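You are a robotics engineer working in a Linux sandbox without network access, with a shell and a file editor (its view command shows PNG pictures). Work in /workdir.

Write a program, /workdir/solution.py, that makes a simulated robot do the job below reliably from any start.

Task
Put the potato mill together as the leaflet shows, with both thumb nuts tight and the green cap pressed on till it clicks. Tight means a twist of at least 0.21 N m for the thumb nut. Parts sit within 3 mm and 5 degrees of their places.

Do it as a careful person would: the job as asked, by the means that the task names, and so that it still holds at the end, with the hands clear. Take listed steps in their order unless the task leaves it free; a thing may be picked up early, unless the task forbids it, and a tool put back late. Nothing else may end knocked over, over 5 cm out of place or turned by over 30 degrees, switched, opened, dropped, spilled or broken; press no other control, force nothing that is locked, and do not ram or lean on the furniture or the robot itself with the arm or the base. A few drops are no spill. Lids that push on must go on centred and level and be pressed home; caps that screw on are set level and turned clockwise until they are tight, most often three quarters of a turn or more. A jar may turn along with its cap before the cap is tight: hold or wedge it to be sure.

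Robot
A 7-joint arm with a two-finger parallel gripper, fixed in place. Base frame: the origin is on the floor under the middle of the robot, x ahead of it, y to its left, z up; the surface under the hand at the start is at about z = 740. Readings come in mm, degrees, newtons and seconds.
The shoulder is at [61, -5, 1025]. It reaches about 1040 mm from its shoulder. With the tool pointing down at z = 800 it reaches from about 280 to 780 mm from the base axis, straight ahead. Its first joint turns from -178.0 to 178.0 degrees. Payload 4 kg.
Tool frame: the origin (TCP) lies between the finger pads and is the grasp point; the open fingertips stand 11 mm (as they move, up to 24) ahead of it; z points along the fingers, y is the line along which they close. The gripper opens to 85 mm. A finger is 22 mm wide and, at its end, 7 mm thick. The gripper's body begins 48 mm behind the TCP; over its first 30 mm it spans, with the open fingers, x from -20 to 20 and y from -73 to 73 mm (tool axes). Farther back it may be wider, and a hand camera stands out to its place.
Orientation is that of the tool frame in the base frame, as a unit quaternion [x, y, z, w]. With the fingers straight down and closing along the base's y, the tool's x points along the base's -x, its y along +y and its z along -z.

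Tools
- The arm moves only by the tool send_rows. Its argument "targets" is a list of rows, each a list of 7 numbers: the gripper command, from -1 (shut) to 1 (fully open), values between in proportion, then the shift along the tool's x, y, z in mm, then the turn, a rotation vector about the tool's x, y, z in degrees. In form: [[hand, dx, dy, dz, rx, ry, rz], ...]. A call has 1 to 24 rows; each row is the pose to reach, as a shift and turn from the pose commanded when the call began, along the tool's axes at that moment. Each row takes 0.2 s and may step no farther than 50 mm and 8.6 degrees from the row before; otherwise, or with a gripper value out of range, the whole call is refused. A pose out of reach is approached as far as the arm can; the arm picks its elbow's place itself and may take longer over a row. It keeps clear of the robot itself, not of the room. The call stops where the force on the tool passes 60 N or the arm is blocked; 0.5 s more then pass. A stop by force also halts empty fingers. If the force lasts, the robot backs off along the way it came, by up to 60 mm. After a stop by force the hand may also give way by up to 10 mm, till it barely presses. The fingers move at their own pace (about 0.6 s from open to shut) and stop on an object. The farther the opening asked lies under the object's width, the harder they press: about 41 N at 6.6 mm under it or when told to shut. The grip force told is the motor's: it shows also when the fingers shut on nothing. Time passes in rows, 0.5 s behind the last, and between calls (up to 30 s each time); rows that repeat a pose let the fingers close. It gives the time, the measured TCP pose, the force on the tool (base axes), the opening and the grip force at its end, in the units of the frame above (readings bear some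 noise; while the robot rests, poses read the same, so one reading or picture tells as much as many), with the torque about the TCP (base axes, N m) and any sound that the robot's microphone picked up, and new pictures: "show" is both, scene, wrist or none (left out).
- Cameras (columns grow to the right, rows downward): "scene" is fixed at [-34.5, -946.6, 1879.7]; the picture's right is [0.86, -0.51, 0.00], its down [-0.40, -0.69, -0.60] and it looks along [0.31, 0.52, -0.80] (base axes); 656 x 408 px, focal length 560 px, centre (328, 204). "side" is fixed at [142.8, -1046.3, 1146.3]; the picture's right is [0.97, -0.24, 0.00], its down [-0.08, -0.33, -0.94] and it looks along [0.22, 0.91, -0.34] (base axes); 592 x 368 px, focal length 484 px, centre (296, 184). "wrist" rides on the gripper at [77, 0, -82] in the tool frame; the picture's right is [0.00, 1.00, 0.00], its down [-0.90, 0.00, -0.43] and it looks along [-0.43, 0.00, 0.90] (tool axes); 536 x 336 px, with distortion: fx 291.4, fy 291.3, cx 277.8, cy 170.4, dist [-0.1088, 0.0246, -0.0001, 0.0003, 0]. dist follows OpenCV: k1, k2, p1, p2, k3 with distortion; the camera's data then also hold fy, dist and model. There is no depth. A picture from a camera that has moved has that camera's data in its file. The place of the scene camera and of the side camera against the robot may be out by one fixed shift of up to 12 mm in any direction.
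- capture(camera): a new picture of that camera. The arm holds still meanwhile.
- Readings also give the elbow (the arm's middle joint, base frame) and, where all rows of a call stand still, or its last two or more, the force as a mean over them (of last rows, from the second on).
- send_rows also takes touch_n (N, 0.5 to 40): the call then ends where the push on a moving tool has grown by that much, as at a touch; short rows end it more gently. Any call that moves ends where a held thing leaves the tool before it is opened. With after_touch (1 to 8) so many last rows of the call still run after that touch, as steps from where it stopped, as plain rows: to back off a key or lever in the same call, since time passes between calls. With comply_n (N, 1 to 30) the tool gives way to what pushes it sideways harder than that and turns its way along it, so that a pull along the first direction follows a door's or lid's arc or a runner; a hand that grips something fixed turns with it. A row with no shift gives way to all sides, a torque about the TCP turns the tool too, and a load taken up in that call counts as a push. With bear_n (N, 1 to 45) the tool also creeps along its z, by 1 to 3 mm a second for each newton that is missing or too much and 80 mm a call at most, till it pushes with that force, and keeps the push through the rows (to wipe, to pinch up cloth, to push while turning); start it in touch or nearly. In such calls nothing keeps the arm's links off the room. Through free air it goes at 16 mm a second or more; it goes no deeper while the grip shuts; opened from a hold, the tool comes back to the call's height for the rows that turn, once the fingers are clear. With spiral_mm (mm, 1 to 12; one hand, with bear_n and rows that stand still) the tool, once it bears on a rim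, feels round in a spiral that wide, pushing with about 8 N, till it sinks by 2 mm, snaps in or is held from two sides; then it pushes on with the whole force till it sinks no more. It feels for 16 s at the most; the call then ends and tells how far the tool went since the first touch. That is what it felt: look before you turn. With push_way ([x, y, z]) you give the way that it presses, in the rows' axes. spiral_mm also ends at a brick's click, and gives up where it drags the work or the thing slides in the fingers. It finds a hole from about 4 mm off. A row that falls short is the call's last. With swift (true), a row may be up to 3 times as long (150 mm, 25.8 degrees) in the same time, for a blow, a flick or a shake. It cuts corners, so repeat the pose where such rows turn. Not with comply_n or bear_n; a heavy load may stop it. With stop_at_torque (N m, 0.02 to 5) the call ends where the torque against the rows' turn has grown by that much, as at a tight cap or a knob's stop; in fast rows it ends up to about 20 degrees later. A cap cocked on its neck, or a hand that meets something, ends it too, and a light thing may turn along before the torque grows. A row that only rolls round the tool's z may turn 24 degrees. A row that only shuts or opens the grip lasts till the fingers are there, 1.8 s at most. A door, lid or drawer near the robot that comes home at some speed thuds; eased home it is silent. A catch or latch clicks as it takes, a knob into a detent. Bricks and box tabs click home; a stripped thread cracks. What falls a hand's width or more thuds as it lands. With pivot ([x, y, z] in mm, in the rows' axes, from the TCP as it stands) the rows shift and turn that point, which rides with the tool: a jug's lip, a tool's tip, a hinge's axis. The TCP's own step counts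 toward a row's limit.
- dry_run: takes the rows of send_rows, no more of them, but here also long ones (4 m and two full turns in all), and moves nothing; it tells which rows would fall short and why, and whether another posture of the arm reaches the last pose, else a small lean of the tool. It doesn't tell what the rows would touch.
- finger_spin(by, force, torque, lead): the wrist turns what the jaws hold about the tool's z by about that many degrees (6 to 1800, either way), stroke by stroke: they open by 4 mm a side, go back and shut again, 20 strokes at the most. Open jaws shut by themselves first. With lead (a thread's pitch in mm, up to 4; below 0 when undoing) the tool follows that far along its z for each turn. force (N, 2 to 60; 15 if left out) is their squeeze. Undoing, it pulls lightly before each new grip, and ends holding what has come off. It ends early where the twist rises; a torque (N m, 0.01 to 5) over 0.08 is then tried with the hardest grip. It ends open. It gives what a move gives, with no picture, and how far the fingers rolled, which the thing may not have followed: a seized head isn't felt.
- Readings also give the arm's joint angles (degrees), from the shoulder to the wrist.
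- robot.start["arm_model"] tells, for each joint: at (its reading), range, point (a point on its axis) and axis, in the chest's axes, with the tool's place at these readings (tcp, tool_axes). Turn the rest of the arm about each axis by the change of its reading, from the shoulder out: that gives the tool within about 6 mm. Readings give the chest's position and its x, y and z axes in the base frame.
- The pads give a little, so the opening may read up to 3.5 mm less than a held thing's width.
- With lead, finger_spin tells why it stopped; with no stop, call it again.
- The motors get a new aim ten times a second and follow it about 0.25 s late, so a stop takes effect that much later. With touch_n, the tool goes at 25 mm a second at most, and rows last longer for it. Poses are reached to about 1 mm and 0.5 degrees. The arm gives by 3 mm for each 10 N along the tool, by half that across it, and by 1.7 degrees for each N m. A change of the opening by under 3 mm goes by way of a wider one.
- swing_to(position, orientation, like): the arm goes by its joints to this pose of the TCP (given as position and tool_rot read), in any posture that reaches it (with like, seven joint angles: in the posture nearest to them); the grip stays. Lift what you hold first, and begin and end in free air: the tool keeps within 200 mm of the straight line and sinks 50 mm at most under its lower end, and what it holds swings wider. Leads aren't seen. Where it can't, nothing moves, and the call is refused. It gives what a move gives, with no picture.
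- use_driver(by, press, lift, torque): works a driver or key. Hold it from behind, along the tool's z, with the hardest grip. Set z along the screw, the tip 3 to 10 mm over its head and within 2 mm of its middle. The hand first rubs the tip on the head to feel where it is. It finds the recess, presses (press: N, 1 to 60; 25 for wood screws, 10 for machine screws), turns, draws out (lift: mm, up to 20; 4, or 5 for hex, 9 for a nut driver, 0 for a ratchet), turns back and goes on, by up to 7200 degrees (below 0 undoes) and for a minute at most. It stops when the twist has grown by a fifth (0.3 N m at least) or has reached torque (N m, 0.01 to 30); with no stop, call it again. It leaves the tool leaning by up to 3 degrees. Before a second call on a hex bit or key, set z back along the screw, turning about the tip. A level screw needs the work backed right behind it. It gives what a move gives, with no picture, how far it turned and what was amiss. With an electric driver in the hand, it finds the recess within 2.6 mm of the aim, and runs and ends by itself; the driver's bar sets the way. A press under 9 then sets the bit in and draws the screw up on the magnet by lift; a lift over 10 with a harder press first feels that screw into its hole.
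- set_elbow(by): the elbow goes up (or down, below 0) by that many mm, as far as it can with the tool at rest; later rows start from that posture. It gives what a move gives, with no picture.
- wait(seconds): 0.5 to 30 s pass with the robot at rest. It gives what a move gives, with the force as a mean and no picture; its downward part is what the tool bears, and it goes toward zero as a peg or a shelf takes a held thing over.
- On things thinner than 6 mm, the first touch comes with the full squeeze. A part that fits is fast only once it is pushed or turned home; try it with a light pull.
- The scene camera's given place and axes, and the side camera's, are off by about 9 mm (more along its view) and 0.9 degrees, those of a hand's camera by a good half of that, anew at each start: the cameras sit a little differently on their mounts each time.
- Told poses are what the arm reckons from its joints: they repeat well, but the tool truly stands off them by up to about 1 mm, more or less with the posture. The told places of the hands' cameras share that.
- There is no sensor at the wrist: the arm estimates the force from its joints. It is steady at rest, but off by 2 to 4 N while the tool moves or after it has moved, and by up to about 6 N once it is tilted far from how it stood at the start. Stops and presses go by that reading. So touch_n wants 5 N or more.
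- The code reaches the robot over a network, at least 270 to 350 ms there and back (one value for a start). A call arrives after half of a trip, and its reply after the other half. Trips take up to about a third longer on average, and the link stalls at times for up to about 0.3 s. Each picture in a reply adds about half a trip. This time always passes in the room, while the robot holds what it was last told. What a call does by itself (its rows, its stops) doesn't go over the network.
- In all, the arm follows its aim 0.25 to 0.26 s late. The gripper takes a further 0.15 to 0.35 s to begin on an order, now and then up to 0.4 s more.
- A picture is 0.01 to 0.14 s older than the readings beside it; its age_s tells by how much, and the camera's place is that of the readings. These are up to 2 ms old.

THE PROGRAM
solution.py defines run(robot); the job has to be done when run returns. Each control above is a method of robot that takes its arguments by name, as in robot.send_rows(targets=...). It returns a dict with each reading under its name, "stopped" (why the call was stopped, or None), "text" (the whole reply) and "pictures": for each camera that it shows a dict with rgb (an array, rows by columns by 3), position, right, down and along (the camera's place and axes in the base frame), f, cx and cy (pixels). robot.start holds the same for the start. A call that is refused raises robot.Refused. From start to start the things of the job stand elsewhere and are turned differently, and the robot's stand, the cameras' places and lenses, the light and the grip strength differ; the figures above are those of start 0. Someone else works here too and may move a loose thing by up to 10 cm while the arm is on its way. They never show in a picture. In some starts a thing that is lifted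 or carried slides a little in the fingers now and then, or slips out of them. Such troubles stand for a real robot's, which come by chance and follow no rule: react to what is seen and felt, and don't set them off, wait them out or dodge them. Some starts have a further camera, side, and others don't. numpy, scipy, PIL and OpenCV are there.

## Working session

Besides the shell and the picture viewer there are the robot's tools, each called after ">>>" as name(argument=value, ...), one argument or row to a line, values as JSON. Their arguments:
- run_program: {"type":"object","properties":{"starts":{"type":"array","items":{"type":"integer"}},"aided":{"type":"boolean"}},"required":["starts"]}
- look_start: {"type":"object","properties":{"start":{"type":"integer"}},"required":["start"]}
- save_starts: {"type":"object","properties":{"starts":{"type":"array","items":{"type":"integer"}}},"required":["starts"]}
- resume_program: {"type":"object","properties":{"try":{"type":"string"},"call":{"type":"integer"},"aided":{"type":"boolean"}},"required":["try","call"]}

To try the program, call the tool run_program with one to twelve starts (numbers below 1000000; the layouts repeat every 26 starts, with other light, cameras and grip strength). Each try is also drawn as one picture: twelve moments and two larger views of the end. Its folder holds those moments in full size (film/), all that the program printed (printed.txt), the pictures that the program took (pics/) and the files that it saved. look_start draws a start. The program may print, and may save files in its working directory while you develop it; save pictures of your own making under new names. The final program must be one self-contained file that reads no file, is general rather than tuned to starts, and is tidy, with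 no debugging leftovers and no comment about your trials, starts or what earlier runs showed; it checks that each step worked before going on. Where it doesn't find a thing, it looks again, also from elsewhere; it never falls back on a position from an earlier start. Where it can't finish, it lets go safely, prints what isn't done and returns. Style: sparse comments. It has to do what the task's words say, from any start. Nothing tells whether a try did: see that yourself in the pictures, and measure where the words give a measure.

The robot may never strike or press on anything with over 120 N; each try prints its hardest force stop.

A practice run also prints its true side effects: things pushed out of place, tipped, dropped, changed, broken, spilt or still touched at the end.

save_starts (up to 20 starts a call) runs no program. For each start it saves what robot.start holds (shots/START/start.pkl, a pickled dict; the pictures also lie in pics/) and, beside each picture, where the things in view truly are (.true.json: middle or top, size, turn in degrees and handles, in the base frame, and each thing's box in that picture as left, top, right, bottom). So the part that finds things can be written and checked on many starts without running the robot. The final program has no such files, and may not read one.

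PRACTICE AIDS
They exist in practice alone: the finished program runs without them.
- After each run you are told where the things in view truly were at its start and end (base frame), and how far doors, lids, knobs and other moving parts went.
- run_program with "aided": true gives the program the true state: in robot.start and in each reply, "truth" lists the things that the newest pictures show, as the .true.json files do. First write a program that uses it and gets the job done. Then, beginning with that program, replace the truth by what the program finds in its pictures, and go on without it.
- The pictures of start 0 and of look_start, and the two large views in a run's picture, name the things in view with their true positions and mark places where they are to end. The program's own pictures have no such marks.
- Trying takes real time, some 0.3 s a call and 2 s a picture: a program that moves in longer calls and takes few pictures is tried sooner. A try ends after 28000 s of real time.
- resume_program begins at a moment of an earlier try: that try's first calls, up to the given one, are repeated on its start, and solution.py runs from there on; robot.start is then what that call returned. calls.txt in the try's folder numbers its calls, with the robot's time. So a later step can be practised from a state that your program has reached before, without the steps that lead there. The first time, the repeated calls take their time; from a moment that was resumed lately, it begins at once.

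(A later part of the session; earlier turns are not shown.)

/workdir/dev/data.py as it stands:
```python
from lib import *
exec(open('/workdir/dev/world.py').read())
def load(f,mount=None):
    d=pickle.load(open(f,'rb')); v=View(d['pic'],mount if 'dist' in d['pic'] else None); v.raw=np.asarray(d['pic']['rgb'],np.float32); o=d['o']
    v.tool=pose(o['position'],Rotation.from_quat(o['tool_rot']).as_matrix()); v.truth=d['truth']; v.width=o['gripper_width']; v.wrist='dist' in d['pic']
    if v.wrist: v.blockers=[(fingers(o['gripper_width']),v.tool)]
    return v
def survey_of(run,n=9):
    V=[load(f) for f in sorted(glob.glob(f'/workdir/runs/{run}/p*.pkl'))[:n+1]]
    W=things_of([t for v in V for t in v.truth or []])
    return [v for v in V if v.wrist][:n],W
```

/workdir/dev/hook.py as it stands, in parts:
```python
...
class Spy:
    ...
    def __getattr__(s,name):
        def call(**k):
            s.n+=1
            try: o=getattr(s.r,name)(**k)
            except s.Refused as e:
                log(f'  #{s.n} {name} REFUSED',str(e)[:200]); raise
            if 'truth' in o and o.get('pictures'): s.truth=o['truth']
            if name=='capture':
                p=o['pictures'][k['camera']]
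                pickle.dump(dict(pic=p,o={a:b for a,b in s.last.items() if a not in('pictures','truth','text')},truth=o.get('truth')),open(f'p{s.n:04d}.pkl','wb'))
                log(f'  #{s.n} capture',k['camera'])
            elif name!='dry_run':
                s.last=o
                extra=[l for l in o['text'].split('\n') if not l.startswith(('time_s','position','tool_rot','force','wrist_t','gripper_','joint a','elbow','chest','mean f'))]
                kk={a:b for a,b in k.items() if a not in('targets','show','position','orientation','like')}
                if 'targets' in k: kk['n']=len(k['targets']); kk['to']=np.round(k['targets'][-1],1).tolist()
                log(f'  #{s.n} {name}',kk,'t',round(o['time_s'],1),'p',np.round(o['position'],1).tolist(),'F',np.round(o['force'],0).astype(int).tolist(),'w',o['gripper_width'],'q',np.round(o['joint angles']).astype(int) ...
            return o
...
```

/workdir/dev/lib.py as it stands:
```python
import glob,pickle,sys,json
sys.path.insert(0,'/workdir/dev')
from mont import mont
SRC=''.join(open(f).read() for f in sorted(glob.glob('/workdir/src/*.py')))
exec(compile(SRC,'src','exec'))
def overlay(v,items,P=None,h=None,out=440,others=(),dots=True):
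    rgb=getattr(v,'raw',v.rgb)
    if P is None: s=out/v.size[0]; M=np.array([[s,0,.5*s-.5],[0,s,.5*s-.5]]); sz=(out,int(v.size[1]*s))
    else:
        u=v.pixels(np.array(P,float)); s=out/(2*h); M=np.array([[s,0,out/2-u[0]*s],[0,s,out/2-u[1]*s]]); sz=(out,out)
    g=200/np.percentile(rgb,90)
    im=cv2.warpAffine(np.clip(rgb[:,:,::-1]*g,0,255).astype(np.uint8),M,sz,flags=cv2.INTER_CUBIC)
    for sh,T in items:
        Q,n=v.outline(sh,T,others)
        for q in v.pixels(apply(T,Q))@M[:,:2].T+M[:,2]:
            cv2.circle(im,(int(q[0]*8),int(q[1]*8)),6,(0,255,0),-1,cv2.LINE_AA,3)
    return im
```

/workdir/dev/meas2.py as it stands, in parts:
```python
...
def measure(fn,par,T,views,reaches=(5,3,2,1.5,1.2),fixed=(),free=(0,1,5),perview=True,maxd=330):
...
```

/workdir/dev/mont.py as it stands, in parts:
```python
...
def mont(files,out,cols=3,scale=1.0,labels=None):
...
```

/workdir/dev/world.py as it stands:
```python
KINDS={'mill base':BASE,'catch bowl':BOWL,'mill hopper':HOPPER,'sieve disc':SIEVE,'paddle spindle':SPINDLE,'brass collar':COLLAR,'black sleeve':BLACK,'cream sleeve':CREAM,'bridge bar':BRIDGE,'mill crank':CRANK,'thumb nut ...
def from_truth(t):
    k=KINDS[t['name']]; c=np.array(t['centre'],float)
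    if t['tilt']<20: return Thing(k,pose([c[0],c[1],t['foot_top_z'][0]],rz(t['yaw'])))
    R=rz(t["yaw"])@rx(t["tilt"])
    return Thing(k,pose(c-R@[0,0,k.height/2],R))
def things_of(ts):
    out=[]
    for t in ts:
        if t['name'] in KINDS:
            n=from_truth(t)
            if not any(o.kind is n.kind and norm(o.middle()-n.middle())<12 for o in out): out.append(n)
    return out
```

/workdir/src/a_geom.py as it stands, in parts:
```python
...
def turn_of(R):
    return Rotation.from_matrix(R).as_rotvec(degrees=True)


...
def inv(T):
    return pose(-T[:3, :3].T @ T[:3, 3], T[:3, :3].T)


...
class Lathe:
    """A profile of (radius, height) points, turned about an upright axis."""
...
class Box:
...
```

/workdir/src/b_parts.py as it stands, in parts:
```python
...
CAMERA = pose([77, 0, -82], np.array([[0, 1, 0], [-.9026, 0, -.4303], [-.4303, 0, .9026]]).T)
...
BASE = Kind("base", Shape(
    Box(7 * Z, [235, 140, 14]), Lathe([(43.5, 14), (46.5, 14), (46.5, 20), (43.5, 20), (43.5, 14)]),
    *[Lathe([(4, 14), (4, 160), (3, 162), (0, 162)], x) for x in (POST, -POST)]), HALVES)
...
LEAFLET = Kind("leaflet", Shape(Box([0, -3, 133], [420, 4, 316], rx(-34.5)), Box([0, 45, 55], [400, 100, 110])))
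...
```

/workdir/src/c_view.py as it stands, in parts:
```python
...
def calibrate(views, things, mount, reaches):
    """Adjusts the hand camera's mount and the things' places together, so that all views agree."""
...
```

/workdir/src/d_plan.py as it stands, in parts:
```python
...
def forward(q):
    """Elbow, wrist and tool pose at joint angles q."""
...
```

```bash
cd /workdir && tail -n +20 runs/009_start1/log.txt | cut -c1-260 | head -120
```

```text
mount [3.43, -0.66, -4.39] [0.25, 0.05, -0.24] [0.46, -2.66] [0.48, 0.61]
===== black sleeve
  #20 send_rows {'n': 1, 'to': [-0.2, 0.0, 0.0, 0.0, 0.0, 0.0, 0.0]} t 48.2 p [86.9, 540.7, 1062.8] F [0, 1, 0] w 34.0 q [70, 28, -3, 72, -26, 77, 100]  joints allow a turn about the tool's z of: [290.0, -130.0]
  #21 swing_to {} t 54.2 p [247.1, 357.2, 975.0] F [0, -1, 1] w 34.0 q [63, 43, 0, 66, 2, 106, 2]  
  #22 send_rows {'n': 5, 'to': [-0.2, 72.3, -0.3, 100.2, 0.1, -0.1, -0.0]} t 56.0 p [246.3, 356.8, 851.0] F [1, 0, 0] w 34.0 q [63, 52, -1, 74, 2, 90, 2]  joints allow a turn about the tool's z of: [220.0, -220.0]
  #23 capture wrist
pick black sleeve lean -36.0 support 0.85 moved [-0.56, -0.04, 0.0] TRUE-est [-0.2, 2.6, 0.0] c [228.0, 319.0, 770.0] yaw -84.0/-114.2 tilt 0/0.0 foot [740.0, 800.0]
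  #24 send_rows {'n': 3, 'to': [-0.2, 0.1, 0.1, 31.4, -0.1, 0.2, 0.1]} t 58.0 p [239.1, 340.2, 825.7] F [2, -1, 0] w 34.0 q [63, 52, -1, 80, 2, 85, 1]  joints allow a turn about the tool's z of: [230.0, -220.0]
  #25 send_rows {'touch_n': 9, 'n': 9, 'to': [-0.2, -0.1, -0.2, 28.3, -0.1, 0.2, 0.1]} t 60.6 p [232.3, 325.1, 803.5] F [2, -1, 0] w 34.0 q [63, 52, -1, 84, 2, 79, 1]  joints allow a turn about the tool's z of: [230.0, -230.0]
at grasp [-0.14, 0.18, -0.61] [-0.05, 0.3, 0.04]
  #26 send_rows {'n': 1, 'to': [-1.0, 0.0, 0.0, 0.0, 0.0, 0.0, 0.0]} t 62.0 p [232.4, 325.0, 803.6] F [1, -1, 0] w 19.1 q [63, 52, -1, 84, 2, 79, 1]  joints allow a turn about the tool's z of: [230.0, -230.0]
width 19.1 20
  #27 send_rows {'n': 5, 'to': [-1.0, -20.4, 0.0, -28.4, 0.0, 0.0, 0.0]} t 63.9 p [232.1, 324.5, 838.5] F [2, 1, 0] w 19.1 q [62, 49, -1, 84, 2, 83, 1]  joints allow a turn about the tool's z of: [230.0, -230.0]
  #28 send_rows {'n': 6, 'to': [-1.0, -99.3, 0.2, -138.1, 0.0, 0.0, 0.0]} t 66.0 p [232.1, 325.4, 1008.6] F [2, 0, 0] w 19.1 q [62, 37, -2, 72, 2, 107, 2]  joints allow a turn about the tool's z of: [220.0, -210.0]
  #29 swing_to {} t 68.2 p [148.0, 431.5, 1008.4] F [3, 0, 1] w 19.1 q [88, 44, -1, 59, 16, 110, 26]  
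  #30 send_rows {'n': 2, 'to': [-1.0, 12.0, 0.5, 17.0, 0.1, 0.1, -0.1]} t 69.5 p [149.2, 431.7, 987.4] F [4, -1, 2] w 19.1 q [88, 44, -2, 62, 16, 106, 26]  joints allow a turn about the tool's z of: [250.0, -170.0]
  #31 capture wrist
in hand 0.92 shift [0.26, -0.1, -0.77] turn [0.05, 0.38, -0.04] TRUE-est [-0.8, 2.6, -0.3] c [152.0, 426.0, 954.0] yaw -36.0/-65.5 tilt 0/0.6 foot [924.0, 984.0]
mate 0.83 [0.67, 0.54, 0.0] [-0.02, 0.06, -0.5] TRUE-est [-1.5, 2.1, -0.0] c [55.0, 479.0, 821.0] yaw -21.0/-21.4 tilt 0/0.1 foot [740.0, 902.0]
  #32 send_rows {'n': 3, 'to': [-1.0, 23.5, 0.1, -4.1, 0.2, -0.5, 0.8]} t 71.4 p [140.4, 451.6, 977.4] F [2, -1, 1] w 19.1 q [89, 48, -1, 56, 16, 109, 24]  joints allow a turn about the tool's z of: [240.0, -170.0]
  #33 capture wrist
in hand 0.9 shift [-0.23, 0.16, 0.27] turn [-0.07, 0.03, 0.05] TRUE-est [-1.2, 2.2, -0.2] c [143.0, 445.0, 944.0] yaw -37.0/-66.6 tilt 0/0.1 foot [914.0, 974.0]
mate 0.9 [-0.05, -0.19, -0.01] [-0.05, 0.06, -0.05] TRUE-est [-1.5, 2.2, 0.0] c [55.0, 479.0, 821.0] yaw -21.0/-21.4 tilt 0/0.1 foot [740.0, 902.0]
  #34 send_rows {'n': 4, 'to': [-1.0, 4.8, -0.3, 6.8, -0.1, -0.1, -0.2]} t 73.7 p [140.6, 450.9, 969.5] F [2, -1, 1] w 19.1 q [89, 48, -1, 57, 15, 108, 24]  joints allow a turn about the tool's z of: [240.0, -170.0]
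before entry [0.48, -0.47, 0.43]
  #35 send_rows {'touch_n': 8, 'n': 24, 'to': [-1.0, 59.1, -0.2, 80.3, -0.1, -0.1, -0.2]} t 79.3 p [139.8, 451.3, 868.8] F [3, -2, 2] w 19.1 q [89, 55, -2, 64, 16, 95, 20]  joints allow a turn about the tool's z of: [250.0, -180.0]
  #36 send_rows {'touch_n': 8, 'n': 9, 'to': [-1.0, 26.0, 0.2, 35.3, 0.4, 0.3, 0.0]} t 81.9 p [140.6, 451.4, 825.5] F [1, 1, 1] w 19.1 q [88, 58, -2, 66, 16, 90, 19]  joints allow a turn about the tool's z of: [250.0, -180.0]
down None left 0.51 rise 148.08 [0.48, 0.03]
  #37 send_rows {'n': 1, 'to': [-0.2, 0.0, 0.0, 0.0, 0.0, 0.0, 0.0]} t 83.4 p [140.6, 451.4, 825.5] F [1, 0, 1] w 34.0 q [88, 58, -2, 66, 16, 90, 19]  joints allow a turn about the tool's z of: [250.0, -180.0]
  #38 send_rows {'n': 7, 'to': [-0.2, -0.0, 0.0, -60.0, 0.0, 0.0, 0.0]} t 85.6 p [126.6, 483.4, 874.1] F [2, -1, 2] w 34.0 q [90, 59, -2, 54, 15, 101, 21]  joints allow a turn about the tool's z of: [230.0, -170.0]
  #39 capture wrist
placed 0.88 [0.51, -0.47, 3.09] TRUE-est [-1.7, 4.3, 1.1] c [143.0, 446.0, 788.0] yaw -42.0/-66.4 tilt 0/0.6 foot [758.0, 818.0]
===== black sleeve
  #40 send_rows {'n': 1, 'to': [-0.2, 0.0, 0.0, 0.0, 0.0, 0.0, 0.0]} t 88.0 p [126.8, 483.4, 874.0] F [3, -1, 2] w 34.0 q [89, 59, -2, 54, 15, 101, 21]  joints allow a turn about the tool's z of: [230.0, -170.0]
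  #41 send_rows {'n': 4, 'to': [-0.2, -76.6, -13.1, -69.1, 0.0, 0.0, 0.0]} t 89.7 p [123.5, 458.5, 975.7] F [2, 0, 1] w 34.0 q [90, 49, -3, 54, 16, 110, 22]  joints allow a turn about the tool's z of: [230.0, -170.0]
  #42 swing_to {} t 95.1 p [372.9, 267.4, 975.1] F [1, 1, 2] w 34.0 q [27, 3, 1, 131, -54, 24, 80]  
  #43 send_rows {'n': 5, 'to': [-0.2, -72.1, -0.7, 100.4, 0.1, -0.0, -0.0]} t 97.8 p [372.8, 269.0, 851.6] F [2, 1, 3] w 34.0 q [35, 24, 10, 142, -126, 29, 157]  joints allow a turn about the tool's z of: [360.0, -30.0]
  #44 capture wrist
pick black sleeve lean 36.0 support 0.85 moved [0.17, 0.43, 0.0] TRUE-est [-0.3, 2.6, 0.0] c [395.0, 310.0, 770.0] yaw -165.0/-120.0 tilt 0/0.0 foot [740.0, 800.0]
  #45 send_rows {'n': 4, 'to': [-0.2, -0.1, 0.2, 32.0, 0.1, 0.1, -0.0]} t 99.9 p [382.5, 285.5, 825.4] F [1, 0, 3] w 34.0 q [38, 31, 12, 140, -132, 33, 161]  joints allow a turn about the tool's z of: [360.0, -30.0]
  #46 send_rows {'touch_n': 9, 'n': 8, 'to': [-0.2, -0.3, 0.1, 27.6, -0.0, 0.1, 0.0]} t 102.3 p [390.1, 299.5, 802.8] F [2, 0, 2] w 34.0 q [43, 36, 16, 139, -135, 37, 161]  joints allow a turn about the tool's z of: [360.0, -60.0]
at grasp [-0.09, -0.54, 0.08] [-0.08, 0.01, 0.03]
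  #47 send_rows {'n': 1, 'to': [-1.0, 0.0, 0.0, 0.0, 0.0, 0.0, 0.0]} t 103.9 p [390.1, 299.4, 803.0] F [2, 0, 3] w 19.9 q [43, 36, 16, 139, -135, 37, 161]  joints allow a turn about the tool's z of: [360.0, -60.0]
width 19.9 20
  #48 send_rows {'n': 5, 'to': [-1.0, 20.6, 0.0, -28.3, 0.0, 0.0, 0.0]} t 105.7 p [390.3, 299.5, 838.2] F [1, 0, 2] w 19.9 q [41, 29, 14, 138, -128, 30, 154]  joints allow a turn about the tool's z of: [360.0, -30.0]
  #49 send_rows {'n': 6, 'to': [-1.0, 99.8, 0.1, -137.4, 0.0, 0.0, 0.0]} t 108.6 p [390.4, 298.1, 1008.4] F [1, 0, 2] w 19.9 q [43, 3, 14, 123, -42, 28, 64]  joints allow a turn about the tool's z of: [240.0, -110.0]
  #50 swing_to {} t 114.4 p [-30.8, 504.4, 1008.1] F [1, 0, 0] w 19.9 q [76, 12, -30, 114, 24, 21, -25]  
  #51 send_rows {'n': 2, 'to': [-1.0, -32.4, 0.9, 2.5, 0.1, 0.2, -0.1]} t 115.7 p [-26.4, 480.3, 987.0] F [0, 0, 1] w 19.9 q [77, 11, -27, 121, 28, 15, -28]  joints allow a turn about the tool's z of: [70.0, -250.0]
  #52 capture wrist
in hand 0.85 shift [-0.45, 0.24, 0.1] turn [0.47, -0.04, 0.34] TRUE-est [-1.6, 2.3, 0.3] c [-29.0, 492.0, 954.0] yaw -126.0/-81.2 tilt 1/0.9 foot [924.0, 985.0]
mate 0.83 [0.04, -0.79, -0.02] [-0.02, -0.08, 0.52] TRUE-est [-1.5, 3.0, 0.0] c [55.0, 479.0, 821.0] yaw -21.0/-20.9 tilt 0/0.1 foot [740.0, 902.0]
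  #53 send_rows {'n': 3, 'to': [-1.0, 10.7, -1.3, 19.9, -0.5, -0.4, -0.7]} t 117.6 p [-30.5, 500.0, 977.3] F [0, 1, 1] w 19.9 q [82, 14, -23, 118, 32, 15, -32]  joints allow a turn about the tool's z of: [30.0, -250.0]
  #54 capture wrist
in hand 0.88 shift [0.17, -0.06, -0.17] turn [0.0, 0.13, 0.0] TRUE-est [-1.8, 1.9, 0.8] c [-33.0, 511.0, 945.0] yaw -126.0/-81.2 tilt 0/0.2 foot [914.0, 975.0]
mate 0.91 [0.05, -0.11, -0.06] [-0.04, -0.04, -0.01] TRUE-est [-1.5, 3.0, 0.1] c [55.0, 479.0, 821.0] yaw -21.0/-20.9 tilt 0/0.1 foot [740.0, 902.0]
  #55 send_rows {'n': 4, 'to': [-1.0, -4.5, -0.3, 7.0, 0.0, -0.0, -0.4]} t 119.8 p [-30.8, 500.8, 968.6] F [-1, 1, 0] w 19.9 q [85, 15, -20, 119, 35, 14, -35]  joints allow a turn about the tool's z of: [30.0, -250.0]
before entry [-0.05, 0.44, -0.37]
  #56 send_rows {'touch_n': 8, 'n': 24, 'to': [-1.0, -58.2, -1.8, 79.8, 0.2, -0.1, 0.5]} t 126.5 p [-30.8, 500.2, 870.1] F [0, 2, 1] w 19.9 q [77, 31, -32, 126, 120, 19, -117]  joints allow a turn about the tool's z of: [80.0, -90.0]
  #57 send_rows {'touch_n': 8, 'n': 9, 'to': [-1.0, -26.3, -0.2, 36.7, -0.2, -0.1, -0.0]} t 129.1 p [-30.9, 500.3, 825.3] F [0, 1, -1] w 19.9 q [75, 40, -37, 128, 129, 30, -124]  joints allow a turn about the tool's z of: [110.0, -120.0]
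down None left 0.33 rise 148.0 [-0.15, -0.06]
  #58 send_rows {'n': 1, 'to': [-0.2, 0.0, 0.0, 0.0, 0.0, 0.0, 0.0]} t 130.5 p [-31.0, 500.2, 825.2] F [0, 1, 0] w 34.0 q [75, 40, -37, 128, 129, 30, -124]  joints allow a turn about the tool's z of: [110.0, -120.0]
  #59 send_rows {'n': 6, 'to': [-0.2, 0.0, -0.0, -60.0, 0.0, 0.0, 0.0]} t 132.5 p [-25.6, 465.8, 874.1] F [-1, 0, 1] w 34.0 q [74, 28, -36, 132, 122, 22, -120]  joints allow a turn about the tool's z of: [70.0, -80.0]
  #60 capture wrist
placed 0.91 [-0.1, 0.03, 1.37] TRUE-est [-1.6, 1.7, 2.8] c [-33.0, 511.0, 788.0] yaw -126.0/-80.9 tilt 0/0.1 foot [758.0, 818.0]
===== bowl
  #61 send_rows {'n': 1, 'to': [-0.5, 0.0, 0.0, 0.0, 0.0, 0.0, 0.0]} t 134.5 p [-26.1, 464.9, 874.4] F [0, 1, 1] w 19.9 q [74, 28, -36, 132, 122, 22, -120]  joints allow a turn about the tool's z of: [70.0, -80.0]
  #62 send_rows {'n': 4, 'to': [-0.5, 78.8, 0.5, -67.3, 0.0, 0.0, 0.0]} t 137.2 p [-30.2, 489.8, 974.3] F [1, 1, 1] w 19.9 q [68, 16, -41, 119, 50, 19, -50]  joints allow a turn about the tool's z of: [100.0, -250.0]
  #63 swing_to {} t 140.5 p [-118.2, 368.0, 974.9] F [0, -1, 0] w 19.9 q [80, 24, -42, 98, 9, 64, -7]  
  #64 send_rows {'n': 5, 'to': [-0.5, -0.1, 14.9, 116.4, 0.1, -0.0, 0.0]} t 142.3 p [-118.1, 368.1, 857.2] F [0, 1, 2] w 19.9 q [85, 34, -36, 108, 17, 45, -12]  joints allow a turn about the tool's z of: [50.0, -230.0]
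  #65 capture wrist
pick bowl lean 0.0 support 0.6 moved [0.85, 0.13, 0.0] TRUE-est [-1.1, 1.2, 0.0] c [-178.0, 339.0, 766.0] yaw -93.0/-63.0 tilt 0/0.0 foot [740.0, 792.0]
  #66 send_rows {'n': 3, 'to': [-0.5, -0.3, 0.9, 31.5, 0.0, 0.0, 0.0]} t 144.3 p [-121.1, 366.5, 826.2] F [0, 0, 0] w 19.9 q [88, 37, -34, 110, 19, 40, -14]  joints allow a turn about the tool's z of: [60.0, -230.0]
  #67 send_rows {'touch_n': 9, 'n': 9, 'to': [-0.5, -0.2, 0.3, 28.4, 0.0, 0.0, 0.0]} t 146.9 p [-123.4, 364.5, 797.8] F [1, -1, 1] w 19.9 q [90, 40, -31, 112, 21, 35, -15]  joints allow a turn about the tool's z of: [60.0, -230.0]
at grasp [-0.49, 0.35, 0.18] [-0.14, 0.05, -0.03]
  #68 send_rows {'n': 1, 'to': [-1.0, 0.0, 0.0, 0.0, 0.0, 0.0, 0.0]} t 148.4 p [-123.8, 364.4, 798.2] F [0, 0, 1] w 5.7 q [90, 40, -32, 112, 21, 36, -15]  joints allow a turn about the tool's z of: [60.0, -230.0]
width 5.7 3
  #69 send_rows {'n': 5, 'to': [-1.0, -0.1, -4.5, -34.7, 0.0, 0.0, 0.0]} t 150.2 p [-123.4, 365.1, 833.0] F [-1, -1, -1] w 5.7 q [87, 36, -34, 110, 18, 41, -14]  joints allow a turn about the tool's z of: [50.0, -230.0]
  #70 send_rows {'n': 6, 'to': [-1.0, -0.2, -21.8, -169.0, 0.0, 0.0, 0.0]} t 152.4 p [-122.8, 364.2, 1003.8] F [1, 0, -2] w 5.7 q [80, 22, -43, 95, 8, 69, -6]  joints allow a turn about the tool's z of: [40.0, -240.0]
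  #71 swing_to {} t 156.9 p [91.5, 523.8, 1003.3] F [0, -1, 0] w 5.7 q [84, 36, -1, 63, -3, 87, 60]  
  #72 send_rows {'n': 2, 'to': [-1.0, 0.1, 3.0, 21.1, 0.2, 0.1, 0.0]} t 158.2 p [91.8, 524.6, 981.6] F [0, 0, 0] w 5.7 q [84, 37, -1, 66, -3, 84, 60]  joints allow a turn about the tool's z of: [270.0, -150.0]
  #73 capture wrist
in hand 0.69 shift [-2.57, 0.61, -0.28] turn [0.2, -0.55, 0.01] TRUE-est [-0.9, 2.4, 0.1] c [58.0, 478.0, 950.0] yaw -64.0/-35.8 tilt 0/0.9 foot [923.0, 977.0]
mate 0.85 [-0.5, 0.21, 0.19] [-0.02, -0.04, -0.17] TRUE-est [-0.9, 2.8, -0.1] c [55.0, 479.0, 821.0] yaw -21.0/-21.1 tilt 0/0.2 foot [740.0, 902.0]
  #74 send_rows {'n': 2, 'to': [-1.0, 2.1, -1.6, -0.4, -0.4, 0.7, 0.2]} t 160.1 p [89.7, 524.1, 982.6] F [0, -1, 0] w 5.7 q [83, 37, -2, 67, -3, 83, 60]  joints allow a turn about the tool's z of: [270.0, -150.0]
  #75 send_rows {'n': 14, 'to': [-1.0, -0.8, 19.5, 149.2, -0.1, -0.3, -0.2]} t 163.8 p [88.5, 525.1, 832.0] F [-1, 1, 1] w 5.7 q [84, 46, -2, 79, -4, 61, 62]  joints allow a turn about the tool's z of: [280.0, -160.0]
  #76 capture wrist
in hand 0.68 shift [-0.0, -0.07, -0.13] turn [-0.01, -0.15, 0.0] TRUE-est [-1.4, 2.4, 0.0] c [54.0, 479.0, 800.0] yaw -64.0/-35.7 tilt 1/0.0 foot [773.0, 827.0]
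mate 0.69 [-0.15, -0.31, 0.41] [-0.06, 0.01, -0.06] TRUE-est [-0.8, 3.0, -0.5] c [55.0, 479.0, 821.0] yaw -21.0/-21.1 tilt 0/0.2 foot [740.0, 902.0]
  #77 send_rows {'n': 3, 'to': [-1.0, -1.2, 0.7, 7.7, 0.1, -0.1, 0.4]} t 166.0 p [89.9, 523.5, 824.4] F [0, 0, 0] w 5.7 q [84, 46, -1, 80, -3, 60, 61]  joints allow a turn about the tool's z of: [280.0, -160.0]
before entry [0.63, -0.76, 0.1]
  #78 send_rows {'touch_n': 8, 'n': 7, 'to': [-1.0, 0.9, 1.8, 11.9, 0.0, 0.3, -0.1]} t 168.2 p [89.3, 525.2, 816.5] F [2, -1, 6] w 5.7 q [84, 47, -2, 80, -3, 59, 61]  joints allow a turn about the tool's z of: [280.0, -160.0]
down [] left 4.1 rise 7.9 [0.03, 0.94]
  #79 send_rows {'n': 4, 'to': [-1.0, 0.1, -2.1, -15.7, 0.0, 0.0, 0.0]} t 169.8 p [89.0, 524.2, 828.4] F [2, 1, -2] w 5.7 q [83, 46, -2, 80, -3, 60, 61]  joints allow a turn about the tool's z of: [280.0, -160.0]
  #80 send_rows {'n': 14, 'to': [-1.0, 1.5, -19.4, -152.8, 0.1, -0.2, -0.0]} t 173.5 p [89.4, 525.2, 982.1] F [0, 0, -3] w 5.7 q [83, 37, -2, 66, -3, 83, 59]  joints allow a turn about the tool's z of: [260.0, -150.0]
  #81 send_rows {'n': 14, 'to': [-1.0, -0.7, 18.8, 149.0, -0.1, 0.3, -0.1]} t 177.2 p [89.1, 524.5, 831.7] F [2, 0, -1] w 5.7 q [83, 46, -2, 80, -3, 61, 61]  joints allow a turn about the tool's z of: [280.0, -160.0]
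  #82 capture wrist
in hand 0.67 shift [0.14, -0.53, -0.28] turn [0.11, -0.09, 0.0] TRUE-est [-1.0, 2.0, -0.2] c [54.0, 478.0, 800.0] yaw -65.0/-36.3 tilt 1/0.3 foot [773.0, 827.0]
mate 0.71 [-0.02, -0.4, 0.08] [-0.04, -0.08, -0.09] TRUE-est [-0.6, 3.3, -0.6] c [55.0, 479.0, 821.0] yaw -21.0/-21.2 tilt 0/0.3 foot [740.0, 902.0]
  #83 send_rows {'n': 3, 'to': [-1.0, -0.8, 0.9, 7.9, -0.1, -0.2, -0.1]} t 179.3 p [89.0, 523.4, 823.1] F [0, -1, 0] w 5.7 q [83, 46, -2, 80, -3, 60, 61]  joints allow a turn about the tool's z of: [280.0, -160.0]
before entry [-0.63, -0.61, -0.66]
  #84 send_rows {'touch_n': 8, 'n': 7, 'to': [-1.0, -0.2, 2.3, 10.6, -0.2, -0.0, -0.1]} t 181.5 p [89.7, 525.2, 816.2] F [0, 0, 5] w 5.7 q [83, 47, -2, 80, -3, 60, 61]  joints allow a turn about the tool's z of: [280.0, -160.0]
down [] left 3.93 rise 7.49 [0.07, 1.19]
  #85 send_rows {'n': 4, 'to': [-1.0, 0.1, -2.0, -15.4, 0.0, 0.0, 0.0]} t 183.2 p [89.6, 524.7, 828.8] F [0, 0, -1] w 5.7 q [83, 46, -2, 80, -3, 60, 61]  joints allow a turn about the tool's z of: [280.0, -160.0]
  #86 send_rows {'n': 14, 'to': [-1.0, 1.1, -19.7, -152.2, 0.1, -0.1, 0.5]} t 186.8 p [89.7, 523.9, 982.9] F [0, -1, 0] w 5.7 q [83, 37, -2, 67, -3, 83, 59]  joints allow a turn about the tool's z of: [270.0, -150.0]
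  #87 send_rows {'n': 14, 'to': [-1.0, -0.2, 18.6, 150.1, 0.3, 0.3, -0.1]} t 190.4 p [88.4, 524.1, 830.2] F [2, -2, -2] w 5.7 q [83, 46, -2, 80, -4, 61, 61]  joints allow a turn about the tool's z of: [280.0, -160.0]
  #88 capture wrist
in hand 0.65 shift [-0.49, 0.51, -0.15] turn [0.08, -0.12, 0.0] TRUE-est [-1.0, 2.2, 0.3] c [54.0, 478.0, 799.0] yaw -65.0/-36.3 tilt 1/0.4 foot [772.0, 826.0]
mate 0.72 [0.02, -0.19, -0.19] [-0.01, -0.15, 0.24] TRUE-est [-0.4, 3.5, -0.4] c [55.0, 479.0, 821.0] yaw -21.0/-21.0 tilt 0/0.4 foot [740.0, 902.0]
  #89 send_rows {'n': 3, 'to': [-1.0, -0.5, 0.7, 6.6, -0.3, -0.2, -0.3]} t 192.7 p [89.4, 523.2, 823.8] F [2, 0, 0] w 5.7 q [83, 46, -2, 80, -3, 60, 62]  joints allow a turn about the tool's z of: [280.0, -160.0]
before entry [0.79, -0.5, 0.23]
  #90 send_rows {'touch_n': 8, 'n': 7, 'to': [-1.0, 0.8, 1.4, 11.6, -0.2, -0.1, 0.2]} t 195.0 p [88.3, 524.2, 816.4] F [1, 0, 5] w 5.7 q [84, 47, -2, 80, -3, 59, 61]  joints allow a turn about the tool's z of: [280.0, -160.0]
down [] left 4.24 rise 7.41 [-0.31, 0.5]
  #91 send_rows {'n': 4, 'to': [-1.0, 0.0, -1.9, -15.1, 0.0, 0.0, 0.0]} t 196.7 p [88.5, 523.3, 828.2] F [1, 1, -1] w 5.7 q [84, 46, -2, 80, -3, 60, 61]  joints allow a turn about the tool's z of: [280.0, -160.0]
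FAILED it does not go on
real 256.07 cpu 7.92
```

```bash
cd /workdir && for s in 0 6; do grep -v '^  #' runs/009_start$s/log.txt | cut -c1-220; done; grep -h -i -E "left|slid|slip|thud" runs/009_start0/log.txt | grep '#' | cut -c1-500
```

```text
mount [3.63, 0.72, 6.72] [0.09, 0.07, 0.38] [1.15, 0.21] [0.31, 0.51]
===== black sleeve
pick black sleeve lean -36.0 support 0.93 moved [-0.21, -0.55, 0.0] TRUE-est [-0.9, 0.5, 0.0] c [331.0, -244.0, 770.0] yaw -90.0/105.1 tilt 0/0.0 foot [740.0, 800.0]
at grasp [0.25, -0.15, 0.22] [0.14, 0.04, -0.22]
width 18.7 20
in hand 0.89 shift [0.11, 1.04, 0.69] turn [-0.3, 0.26, 0.22] TRUE-est [-1.1, 0.5, 0.6] c [426.0, -262.0, 954.0] yaw -14.0/-175.0 tilt 0/0.2 foot [924.0, 984.0]
mate 0.89 [0.2, -0.06, 0.18] [0.12, 0.07, -0.12] TRUE-est [-1.6, 0.3, -0.2] c [440.0, -166.0, 821.0] yaw -85.0/-85.0 tilt 0/0.1 foot [740.0, 902.0]
in hand 0.84 shift [-0.35, 0.29, 0.01] turn [0.26, -0.1, -0.19] TRUE-est [-1.2, 0.7, 0.7] c [449.0, -259.0, 945.0] yaw -14.0/-174.8 tilt 0/0.4 foot [915.0, 975.0]
mate 0.77 [-0.22, -0.06, -0.15] [0.05, -0.01, -0.03] TRUE-est [-1.4, 0.4, -0.0] c [440.0, -166.0, 821.0] yaw -85.0/-85.0 tilt 0/0.2 foot [740.0, 902.0]
before entry [-0.49, -0.27, 0.45]
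down None left -0.34 rise 148.21 [0.01, -0.17]
placed 0.93 [-1.17, 0.56, 2.5] TRUE-est [-0.1, 0.4, 1.8] c [448.0, -259.0, 788.0] yaw -16.0/-175.0 tilt 0/0.4 foot [758.0, 818.0]
===== black sleeve
pick black sleeve lean -36.0 support 0.9 moved [-1.02, -1.05, 0.0] TRUE-est [-0.5, 0.8, 0.0] c [570.0, -433.0, 770.0] yaw -127.0/38.0 tilt 0/0.0 foot [740.0, 800.0]
at grasp [0.96, -0.01, -0.3] [0.14, -0.04, 0.08]
width 18.7 20
in hand 0.43 shift [0.24, 0.62, 0.01] turn [0.07, -0.14, -0.05] TRUE-est [36.7, -189.8, -165.5] c [448.0, -259.0, 788.0] yaw -16.0/169.9 tilt 0/0.4 foot [758.0, 818.0]
mate 0.83 [0.13, -0.19, 0.02] [0.0, -0.03, 0.04] TRUE-est [-1.4, 0.6, -0.1] c [440.0, -166.0, 821.0] yaw -85.0/-85.0 tilt 0/0.2 foot [740.0, 902.0]
in hand 0.46 shift [-5.84, 0.94, -1.66] turn [0.87, 0.78, -0.64] TRUE-est [18.7, -184.5, -161.8] c [448.0, -259.0, 788.0] yaw -16.0/170.3 tilt 0/1.8 foot [758.0, 818.0]
mate 0.87 [-0.19, 0.04, -0.14] [-0.04, -0.02, -0.05] TRUE-est [-1.2, 0.5, 0.1] c [440.0, -166.0, 821.0] yaw -85.0/-85.0 tilt 0/0.1 foot [740.0, 902.0]
before entry [0.22, 0.42, -0.2]
down stopped in row 14: the force on the tool changed by as much as was asked; the commanded pose now lies on the row's line, as far along as the tool got left 102.4 rise 147.71 [-0.08, -0.18]
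in hand 0.5 shift [-1.22, 0.3, 1.74] turn [0.19, -0.25, -0.14] TRUE-est [16.0, -186.4, -155.0] c [448.0, -259.0, 788.0] yaw -16.0/170.0 tilt 0/0.9 foot [758.0, 818.0]
mate 0.85 [-0.2, 0.12, -0.27] [-0.04, -0.03, 0.03] TRUE-est [-1.0, 0.4, 0.4] c [440.0, -166.0, 821.0] yaw -85.0/-85.0 tilt 0/0.1 foot [740.0, 902.0]
before entry [-0.32, -0.3, 0.33]
down stopped in row 15: the force on the tool changed by as much as was asked; the commanded pose now lies on the row's line, as far along as the tool got left 100.81 rise 147.78 [0.38, 0.3]
in hand 0.52 shift [-1.03, -0.46, 2.17] turn [-0.27, 0.48, 0.2] TRUE-est [17.6, -187.6, -154.4] c [448.0, -259.0, 788.0] yaw -16.0/170.5 tilt 0/0.4 foot [758.0, 818.0]
mate 0.82 [-0.2, -0.05, -0.21] [-0.03, -0.02, 0.01] TRUE-est [-0.8, 0.4, 0.6] c [440.0, -166.0, 821.0] yaw -85.0/-85.0 tilt 0/0.1 foot [740.0, 902.0]
before entry [-0.0, 0.04, 0.11]
down stopped in row 15: the force on the tool changed by as much as was asked; the commanded pose now lies on the row's line, as far along as the tool got left 98.26 rise 147.85 [0.1, -0.26]
FAILED it does not go on
real 183.04 cpu 7.3
mount [3.02, 2.7, 4.87] [0.08, 0.39, 0.04] [-0.86, -1.67] [0.22, 0.45]
===== black sleeve
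pick black sleeve lean -36.0 support 0.87 moved [1.76, -0.11, 0.0] TRUE-est [-1.0, 1.6, 0.0] c [252.0, 499.0, 780.0] yaw -114.0/-174.0 tilt 0/0.0 foot [750.0, 810.0]
at grasp [0.49, -0.81, 0.16] [0.11, 0.18, 0.3]
width 19.2 20
in hand 0.89 shift [-1.12, 1.17, 1.16] turn [0.7, -0.08, -0.5] TRUE-est [-0.5, 1.5, 0.5] c [121.0, 440.0, 955.0] yaw -83.0/-143.1 tilt 1/1.0 foot [925.0, 985.0]
mate 0.72 [0.12, 0.09, -0.22] [0.01, 0.16, -0.12] TRUE-est [0.4, 1.3, 0.2] c [47.0, 468.0, 821.0] yaw -9.0/-8.6 tilt 0/0.2 foot [740.0, 902.0]
in hand 0.92 shift [-0.19, -0.35, 0.14] turn [0.02, 0.08, -0.01] TRUE-est [-0.3, 1.3, 0.4] c [139.0, 453.0, 944.0] yaw -83.0/-143.6 tilt 0/0.3 foot [914.0, 974.0]
mate 0.74 [-0.7, -0.27, -0.48] [-0.03, 0.08, -0.09] TRUE-est [1.0, 1.5, 0.7] c [47.0, 468.0, 821.0] yaw -9.0/-8.6 tilt 0/0.2 foot [740.0, 902.0]
before entry [0.13, 0.24, 0.1]
down stopped in row 4: the force on the tool changed by as much as was asked; the commanded pose now lies on the row's line, as far along as the tool got left 33.36 rise 148.26 [0.83, 0.54]
in hand 0.87 shift [0.47, 0.31, -0.46] turn [-0.19, 1.1, 0.14] TRUE-est [-0.2, 1.6, 0.7] c [139.0, 454.0, 944.0] yaw -77.0/-143.8 tilt 1/0.9 foot [914.0, 974.0]
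mate 0.74 [-0.35, -0.06, -0.24] [-0.01, 0.05, -0.05] TRUE-est [1.3, 1.5, 0.9] c [47.0, 468.0, 821.0] yaw -9.0/-8.7 tilt 0/0.3 foot [740.0, 902.0]
before entry [0.41, 0.31, 0.02]
down stopped in row 6: the force on the tool changed by as much as was asked; the commanded pose now lies on the row's line, as far along as the tool got left 25.61 rise 148.39 [0.81, 0.21]
in hand 0.8 shift [0.9, -0.05, -0.26] turn [-0.23, 1.32, 0.18] TRUE-est [-0.7, 2.2, 0.6] c [138.0, 454.0, 943.0] yaw -77.0/-143.4 tilt 1/1.2 foot [913.0, 973.0]
mate 0.76 [-0.14, -0.09, -0.08] [0.02, 0.0, -0.04] TRUE-est [1.4, 1.7, 1.0] c [47.0, 468.0, 821.0] yaw -9.0/-8.7 tilt 0/0.3 foot [740.0, 902.0]
before entry [-0.03, 0.26, -0.04]
down stopped in row 5: the force on the tool changed by as much as was asked; the commanded pose now lies on the row's line, as far along as the tool got left 29.64 rise 148.47 [0.57, 0.36]
FAILED it does not go on
real 186.05 cpu 6.11
  #49 send_rows {'n': 6, 'to': [-1.0, -99.7, -0.2, -137.1, 0.0, 0.0, 0.0]} t 108.9 p [561.9, -440.3, 1000.6] F [2, 0, 3] w 0.0 q [-57, 55, 1, 38, -36, 90, -84] stopped in row 6: the held thing left the tool; the commanded pose is now the measured one joints allow a turn about the tool's z of: [90.0, -280.0] | stopped in row 6: the held thing left the tool; the commanded pose is now the measured one
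```

```bash
cd /workdir && sed -i "s/'chest','mean f'/'chest','mean f','joints allow','stopped in'/" dev/hook.py && grep "touch_n': 8" runs/009_start6/log.txt | cut -c1-190; cat dev/meas2.py | head -50; cat > /tmp/a.py <<'EOF'
import sys,time; sys.path.insert(0,'dev')
from data import *
np.set_printoptions(suppress=True,linewidth=200)
for s in (0,1,6):
    V=[load(f) for f in sorted(glob.glob(f'runs/009_start{s}/p*.pkl'))]
    A=np.vstack([np.c_[v.tool[:3,:3],np.eye(3)] for v in V]); b=np.hstack([v.told[:3,3]-v.tool[:3,3] for v in V])
    x=np.linalg.lstsq(A,b,rcond=None)[0]; print(s,x.round(2),(A@x-b).reshape(-1,3).std(0).round(2),np.std([(inv(v.tool)@v.told)[:3,3] for v in V],0).round(2), np.std([turn_of((inv(v.tool)@v.told@inv(CAMERA))[:3,:3]) for v in V],0).round(3))
    d=[forward(pickle.load(open(f,'rb'))['o']['joint angles'])[2][:3,3]-v.tool[:3,3] for f,v in zip(sorted(glob.glob(f'runs/009_start{s}/p*.pkl')),V)]
    print(np.mean(d,0).round(2),np.std(d,0).round(2))
EOF
python /tmp/a.py
```

```text
  #39 send_rows {'touch_n': 8, 'n': 24, 'to': [-1.0, 58.0, -0.9, 80.8, -0.4, -0.3, -0.2]} t 103.4 p [148.0, 461.1, 868.5] F [1, 2, 3] w 18.8 q [68, 55, -1, 64, -17, 94, -28]  joints allow a 
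  #40 send_rows {'touch_n': 8, 'n': 9, 'to': [-1.0, 25.6, -1.0, 36.7, 0.1, 0.1, -0.1]} t 105.2 p [147.9, 461.2, 857.1] F [3, 2, -1] w 18.8 q [68, 55, -1, 65, -17, 92, -28] stopped in row 4: 
  #45 send_rows {'touch_n': 8, 'n': 24, 'to': [-1.0, 59.5, -1.2, 79.7, 0.1, -0.2, -0.1]} t 119.7 p [148.0, 461.0, 868.2] F [2, 2, 3] w 18.3 q [66, 56, -2, 63, -17, 95, -28]  joints allow a t
  #46 send_rows {'touch_n': 8, 'n': 9, 'to': [-1.0, 27.0, -0.8, 36.1, -0.1, 0.5, -0.2]} t 121.7 p [148.0, 461.1, 848.7] F [2, 2, 0] w 18.3 q [66, 57, -2, 64, -16, 92, -27] stopped in row 6: 
  #51 send_rows {'touch_n': 8, 'n': 24, 'to': [-1.0, 61.8, -0.1, 77.9, -0.2, -0.1, -0.2]} t 136.5 p [148.3, 461.1, 867.7] F [2, 1, 3] w 18.3 q [66, 56, -3, 62, -16, 95, -29]  joints allow a 
  #52 send_rows {'touch_n': 8, 'n': 9, 'to': [-1.0, 27.3, -0.2, 35.4, -0.2, -0.1, -0.2]} t 138.4 p [148.3, 461.1, 852.7] F [2, 2, 1] w 18.3 q [66, 58, -3, 62, -16, 94, -28] stopped in row 5:
from lib import *
import lib
d='runs/005_start0/'
V={f.split('/')[-1][:-4]:View(pickle.load(open(f,'rb'))['pictures']['wrist']) for f in sorted(glob.glob(d+'*.pkl'))}
X0=np.array([1.88,-0.01,6.12,0.02,0.23,0.37])
FING=Shape(Box([0,50,-20],[24,18,64]),Box([0,-50,-20],[24,18,64]),Box([0,62,-50],[40,30,50]),Box([0,-62,-50],[40,30,50]))
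RC=np.array([[0,1,0],[-.9026,0,-.4303],[-.4303,0,.9026]]).T
for v in V.values():
    v.T=v.told@nudged(np.eye(4),X0); v.blockers=[(FING,v.T@inv(pose([75,0,-77],RC)))]
spread0=lib.spread
def alledges(solids,eye):
    lib.spread=lambda l,s,most=400:(np.arange(40 if most==70 else 14)+.5)/(40 if most==70 else 14)
    r=[s.edges(eye,.01) for s in solids]; lib.spread=spread0
    return r
class Fixed:
    def __init__(s,P,T,m): s.P,s.T,s.middle=P,T,m
    def edges(s,e,st): return s.P,s.T
def measure(fn,par,T,views,reaches=(5,3,2,1.5,1.2),fixed=(),free=(0,1,5),perview=True,maxd=330):
    keys=[k for k in par if k not in fixed]; x=np.array([par[k] for k in keys],float); x00=x.copy()
    views=[v for v in views if norm(v.T[:3,3]-T[:3,3])<maxd and v.inside(v.pixels(T[:3,3]+[0,0,10]),-60)]
    def un(x): return type('p',(),{**par,**dict(zip(keys,x))})
    free=list(free); nk=len(keys); nv=len(views)
    x=np.r_[x,np.zeros(len(free)),np.zeros(3*nv)]
    def TT(x,i=None):
        d=np.zeros(6); d[free]=x[nk:nk+len(free)]
        if i is not None: d[:3]+=x[nk+len(free)+3*i:][:3]
        return nudged(T,d)
    for reach in reaches:
        sol=fn(un(x)); sh=Shape(*sol); obs=[]
        for i,v in enumerate(views):
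            M=TT(x,i); eye=apply(inv(M),v.T[:3,3]); E=alledges(sol,eye)
            keep=np.hstack([~np.any([o.covers(P)&(o is not s) for o in sol],0) for s,(P,_) in zip(sol,E)])
            P=np.vstack([e[0] for e in E]); W=np.vstack([e[1] for e in E])
            keep&=~sh.hides(P,eye); keep&=v.shows(apply(M,P))
            if keep.sum()<5: continue
            Q,n,uv,w=v.match(Fixed(P[keep],W[keep],sh.middle),M,reach)
            obs.append((i,v,eye,keep,n,uv,w))
        cache={}
        def f(x):
            key=x[:nk].tobytes()
            if key not in cache:
                sol=fn(un(x)); cache[key]=[np.vstack([e[0] for e in alledges(sol,o[2])]) for o in obs]
            r=[]
            for (i,v,eye,keep,n,uv,w),P in zip(obs,cache[key]):
                if len(P)!=len(keep): r.append(w*0); continue
                r.append(((v.pixels(apply(TT(x,i),P[keep]))-uv)*n).sum(1))
            return np.hstack(r)
        o0=np.r_[x00,np.zeros(len(x)-nk)]; x=o0+descend(lambda d:f(o0+d),x-o0,np.hstack([o[-1] for o in obs]),np.r_[np.full(nk+len(free),2.),np.full(3*nv,.3)],.4*reach)
    print(fn.__name__,nv,'views',{k:round(float(a),1) for k,a in zip(keys,x)},'pose',x[nk:nk+len(free)].round(1),'viewshift',x[nk+len(free):].reshape(-1,3).std(0).round(2))
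    return Shape(*fn(un(x))),[TT(x,i) for i in range(nv)],views
0 [ 76.67   0.   -81.6    1.3   -0.59  -0.84] [0.14 0.25 0.24] [0.62 0.86 0.61] [0.083 0.075 0.069]
[-0.69 -1.08  0.31] [0.56 0.37 0.31]
1 [ 76.84  -0.35 -81.63   0.45  -1.33  -0.94] [0.33 0.31 0.16] [0.54 0.78 0.65] [0.077 0.056 0.063]
[ 0.18  2.55 -1.11] [2.24 4.17 1.98]
6 [ 76.83   0.03 -81.52  -0.31  -1.51  -0.98] [0.23 0.21 0.31] [0.64 1.16 0.54] [0.062 0.054 0.053]
[ 0.36  1.64 -0.89] [1.98 4.28 1.98]
```

```bash
cd /workdir && cat > /tmp/a.py <<'EOF'
import sys,time; sys.path.insert(0,'dev')
from data import *
from meas2 import measure
np.set_printoptions(suppress=True,linewidth=200)
def base(p): return [Box([0,0,(p.t+p.b)/2],[p.L,p.W,p.t-p.b]),Lathe([(p.ri,p.t),(p.ro,p.t),(p.ro,p.h),(p.ri,p.h),(p.ri,p.t)])]+[Lathe([(p.pr,p.t),(p.pr,p.cz),(p.tr,p.top),(0,p.top)],x) for x in(p.px,-p.px)]
ims=[]
for s in (0,1,6):
    m=np.load(f'runs/009_start{s}/mount.npy'); fs=sorted(glob.glob(f'runs/009_start{s}/p*.pkl'))
    V=[load(f,m) for f in fs]; W=things_of([t for v in V[:9] for t in v.truth]); b=[t for t in W if t.kind is BASE][0]
    m=calibrate(V[:9],[t for t in W if t.kind not in(BASE,LEAFLET)],m,(3,2,1.5,1.2)); print(m[:3,3].round(2),turn_of(m[:3,:3]).round(2))
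    V=[load(f,m) for f in fs][:15]
    sh,Ts,vs=measure(base,dict(t=18,b=4,L=235,W=140,ri=43.5,ro=46.5,h=24,pr=4,cz=160,tr=3,top=162,px=94),b.T,V,maxd=560)
    for v,T in list(zip(vs,Ts))[-2:]:
        v.blockers=[]; ims.append(overlay(v,[(sh,T)] if s==1 else [],out=800))
mont(ims[:4],'view/a.png',2)
EOF
python /tmp/a.py
```

```text
[3.57 1.19 6.61] [0.15 0.08 0.38]
base 12 views {'t': 18.0, 'b': 4.0, 'L': 235.0, 'W': 140.0, 'ri': 43.5, 'ro': 46.5, 'h': 24.0, 'pr': 4.0, 'cz': 160.0, 'tr': 3.0, 'top': 162.0, 'px': 94.0} pose [0. 0. 0.] viewshift [0. 0. 0.]
[ 3.65 -0.18 -4.3 ] [ 0.31  0.01 -0.22]
base 11 views {'t': 17.3, 'b': 1.5, 'L': 233.0, 'W': 138.8, 'ri': 44.6, 'ro': 46.0, 'h': 23.5, 'pr': 3.3, 'cz': 159.9, 'tr': 2.9, 'top': 160.7, 'px': 94.3} pose [ 0.4 -1.4 -0.2] viewshift [0.12 0.36 0.06]
[3.02 2.96 4.91] [0.11 0.38 0.05]
base 14 views {'t': 15.7, 'b': 5.6, 'L': 232.9, 'W': 138.4, 'ri': 46.4, 'ro': 46.4, 'h': 24.1, 'pr': 3.8, 'cz': 159.9, 'tr': 2.9, 'top': 161.7, 'px': 94.1} pose [-0.7 -1.4  0.4] viewshift [0.19 0.15 0.07]
```

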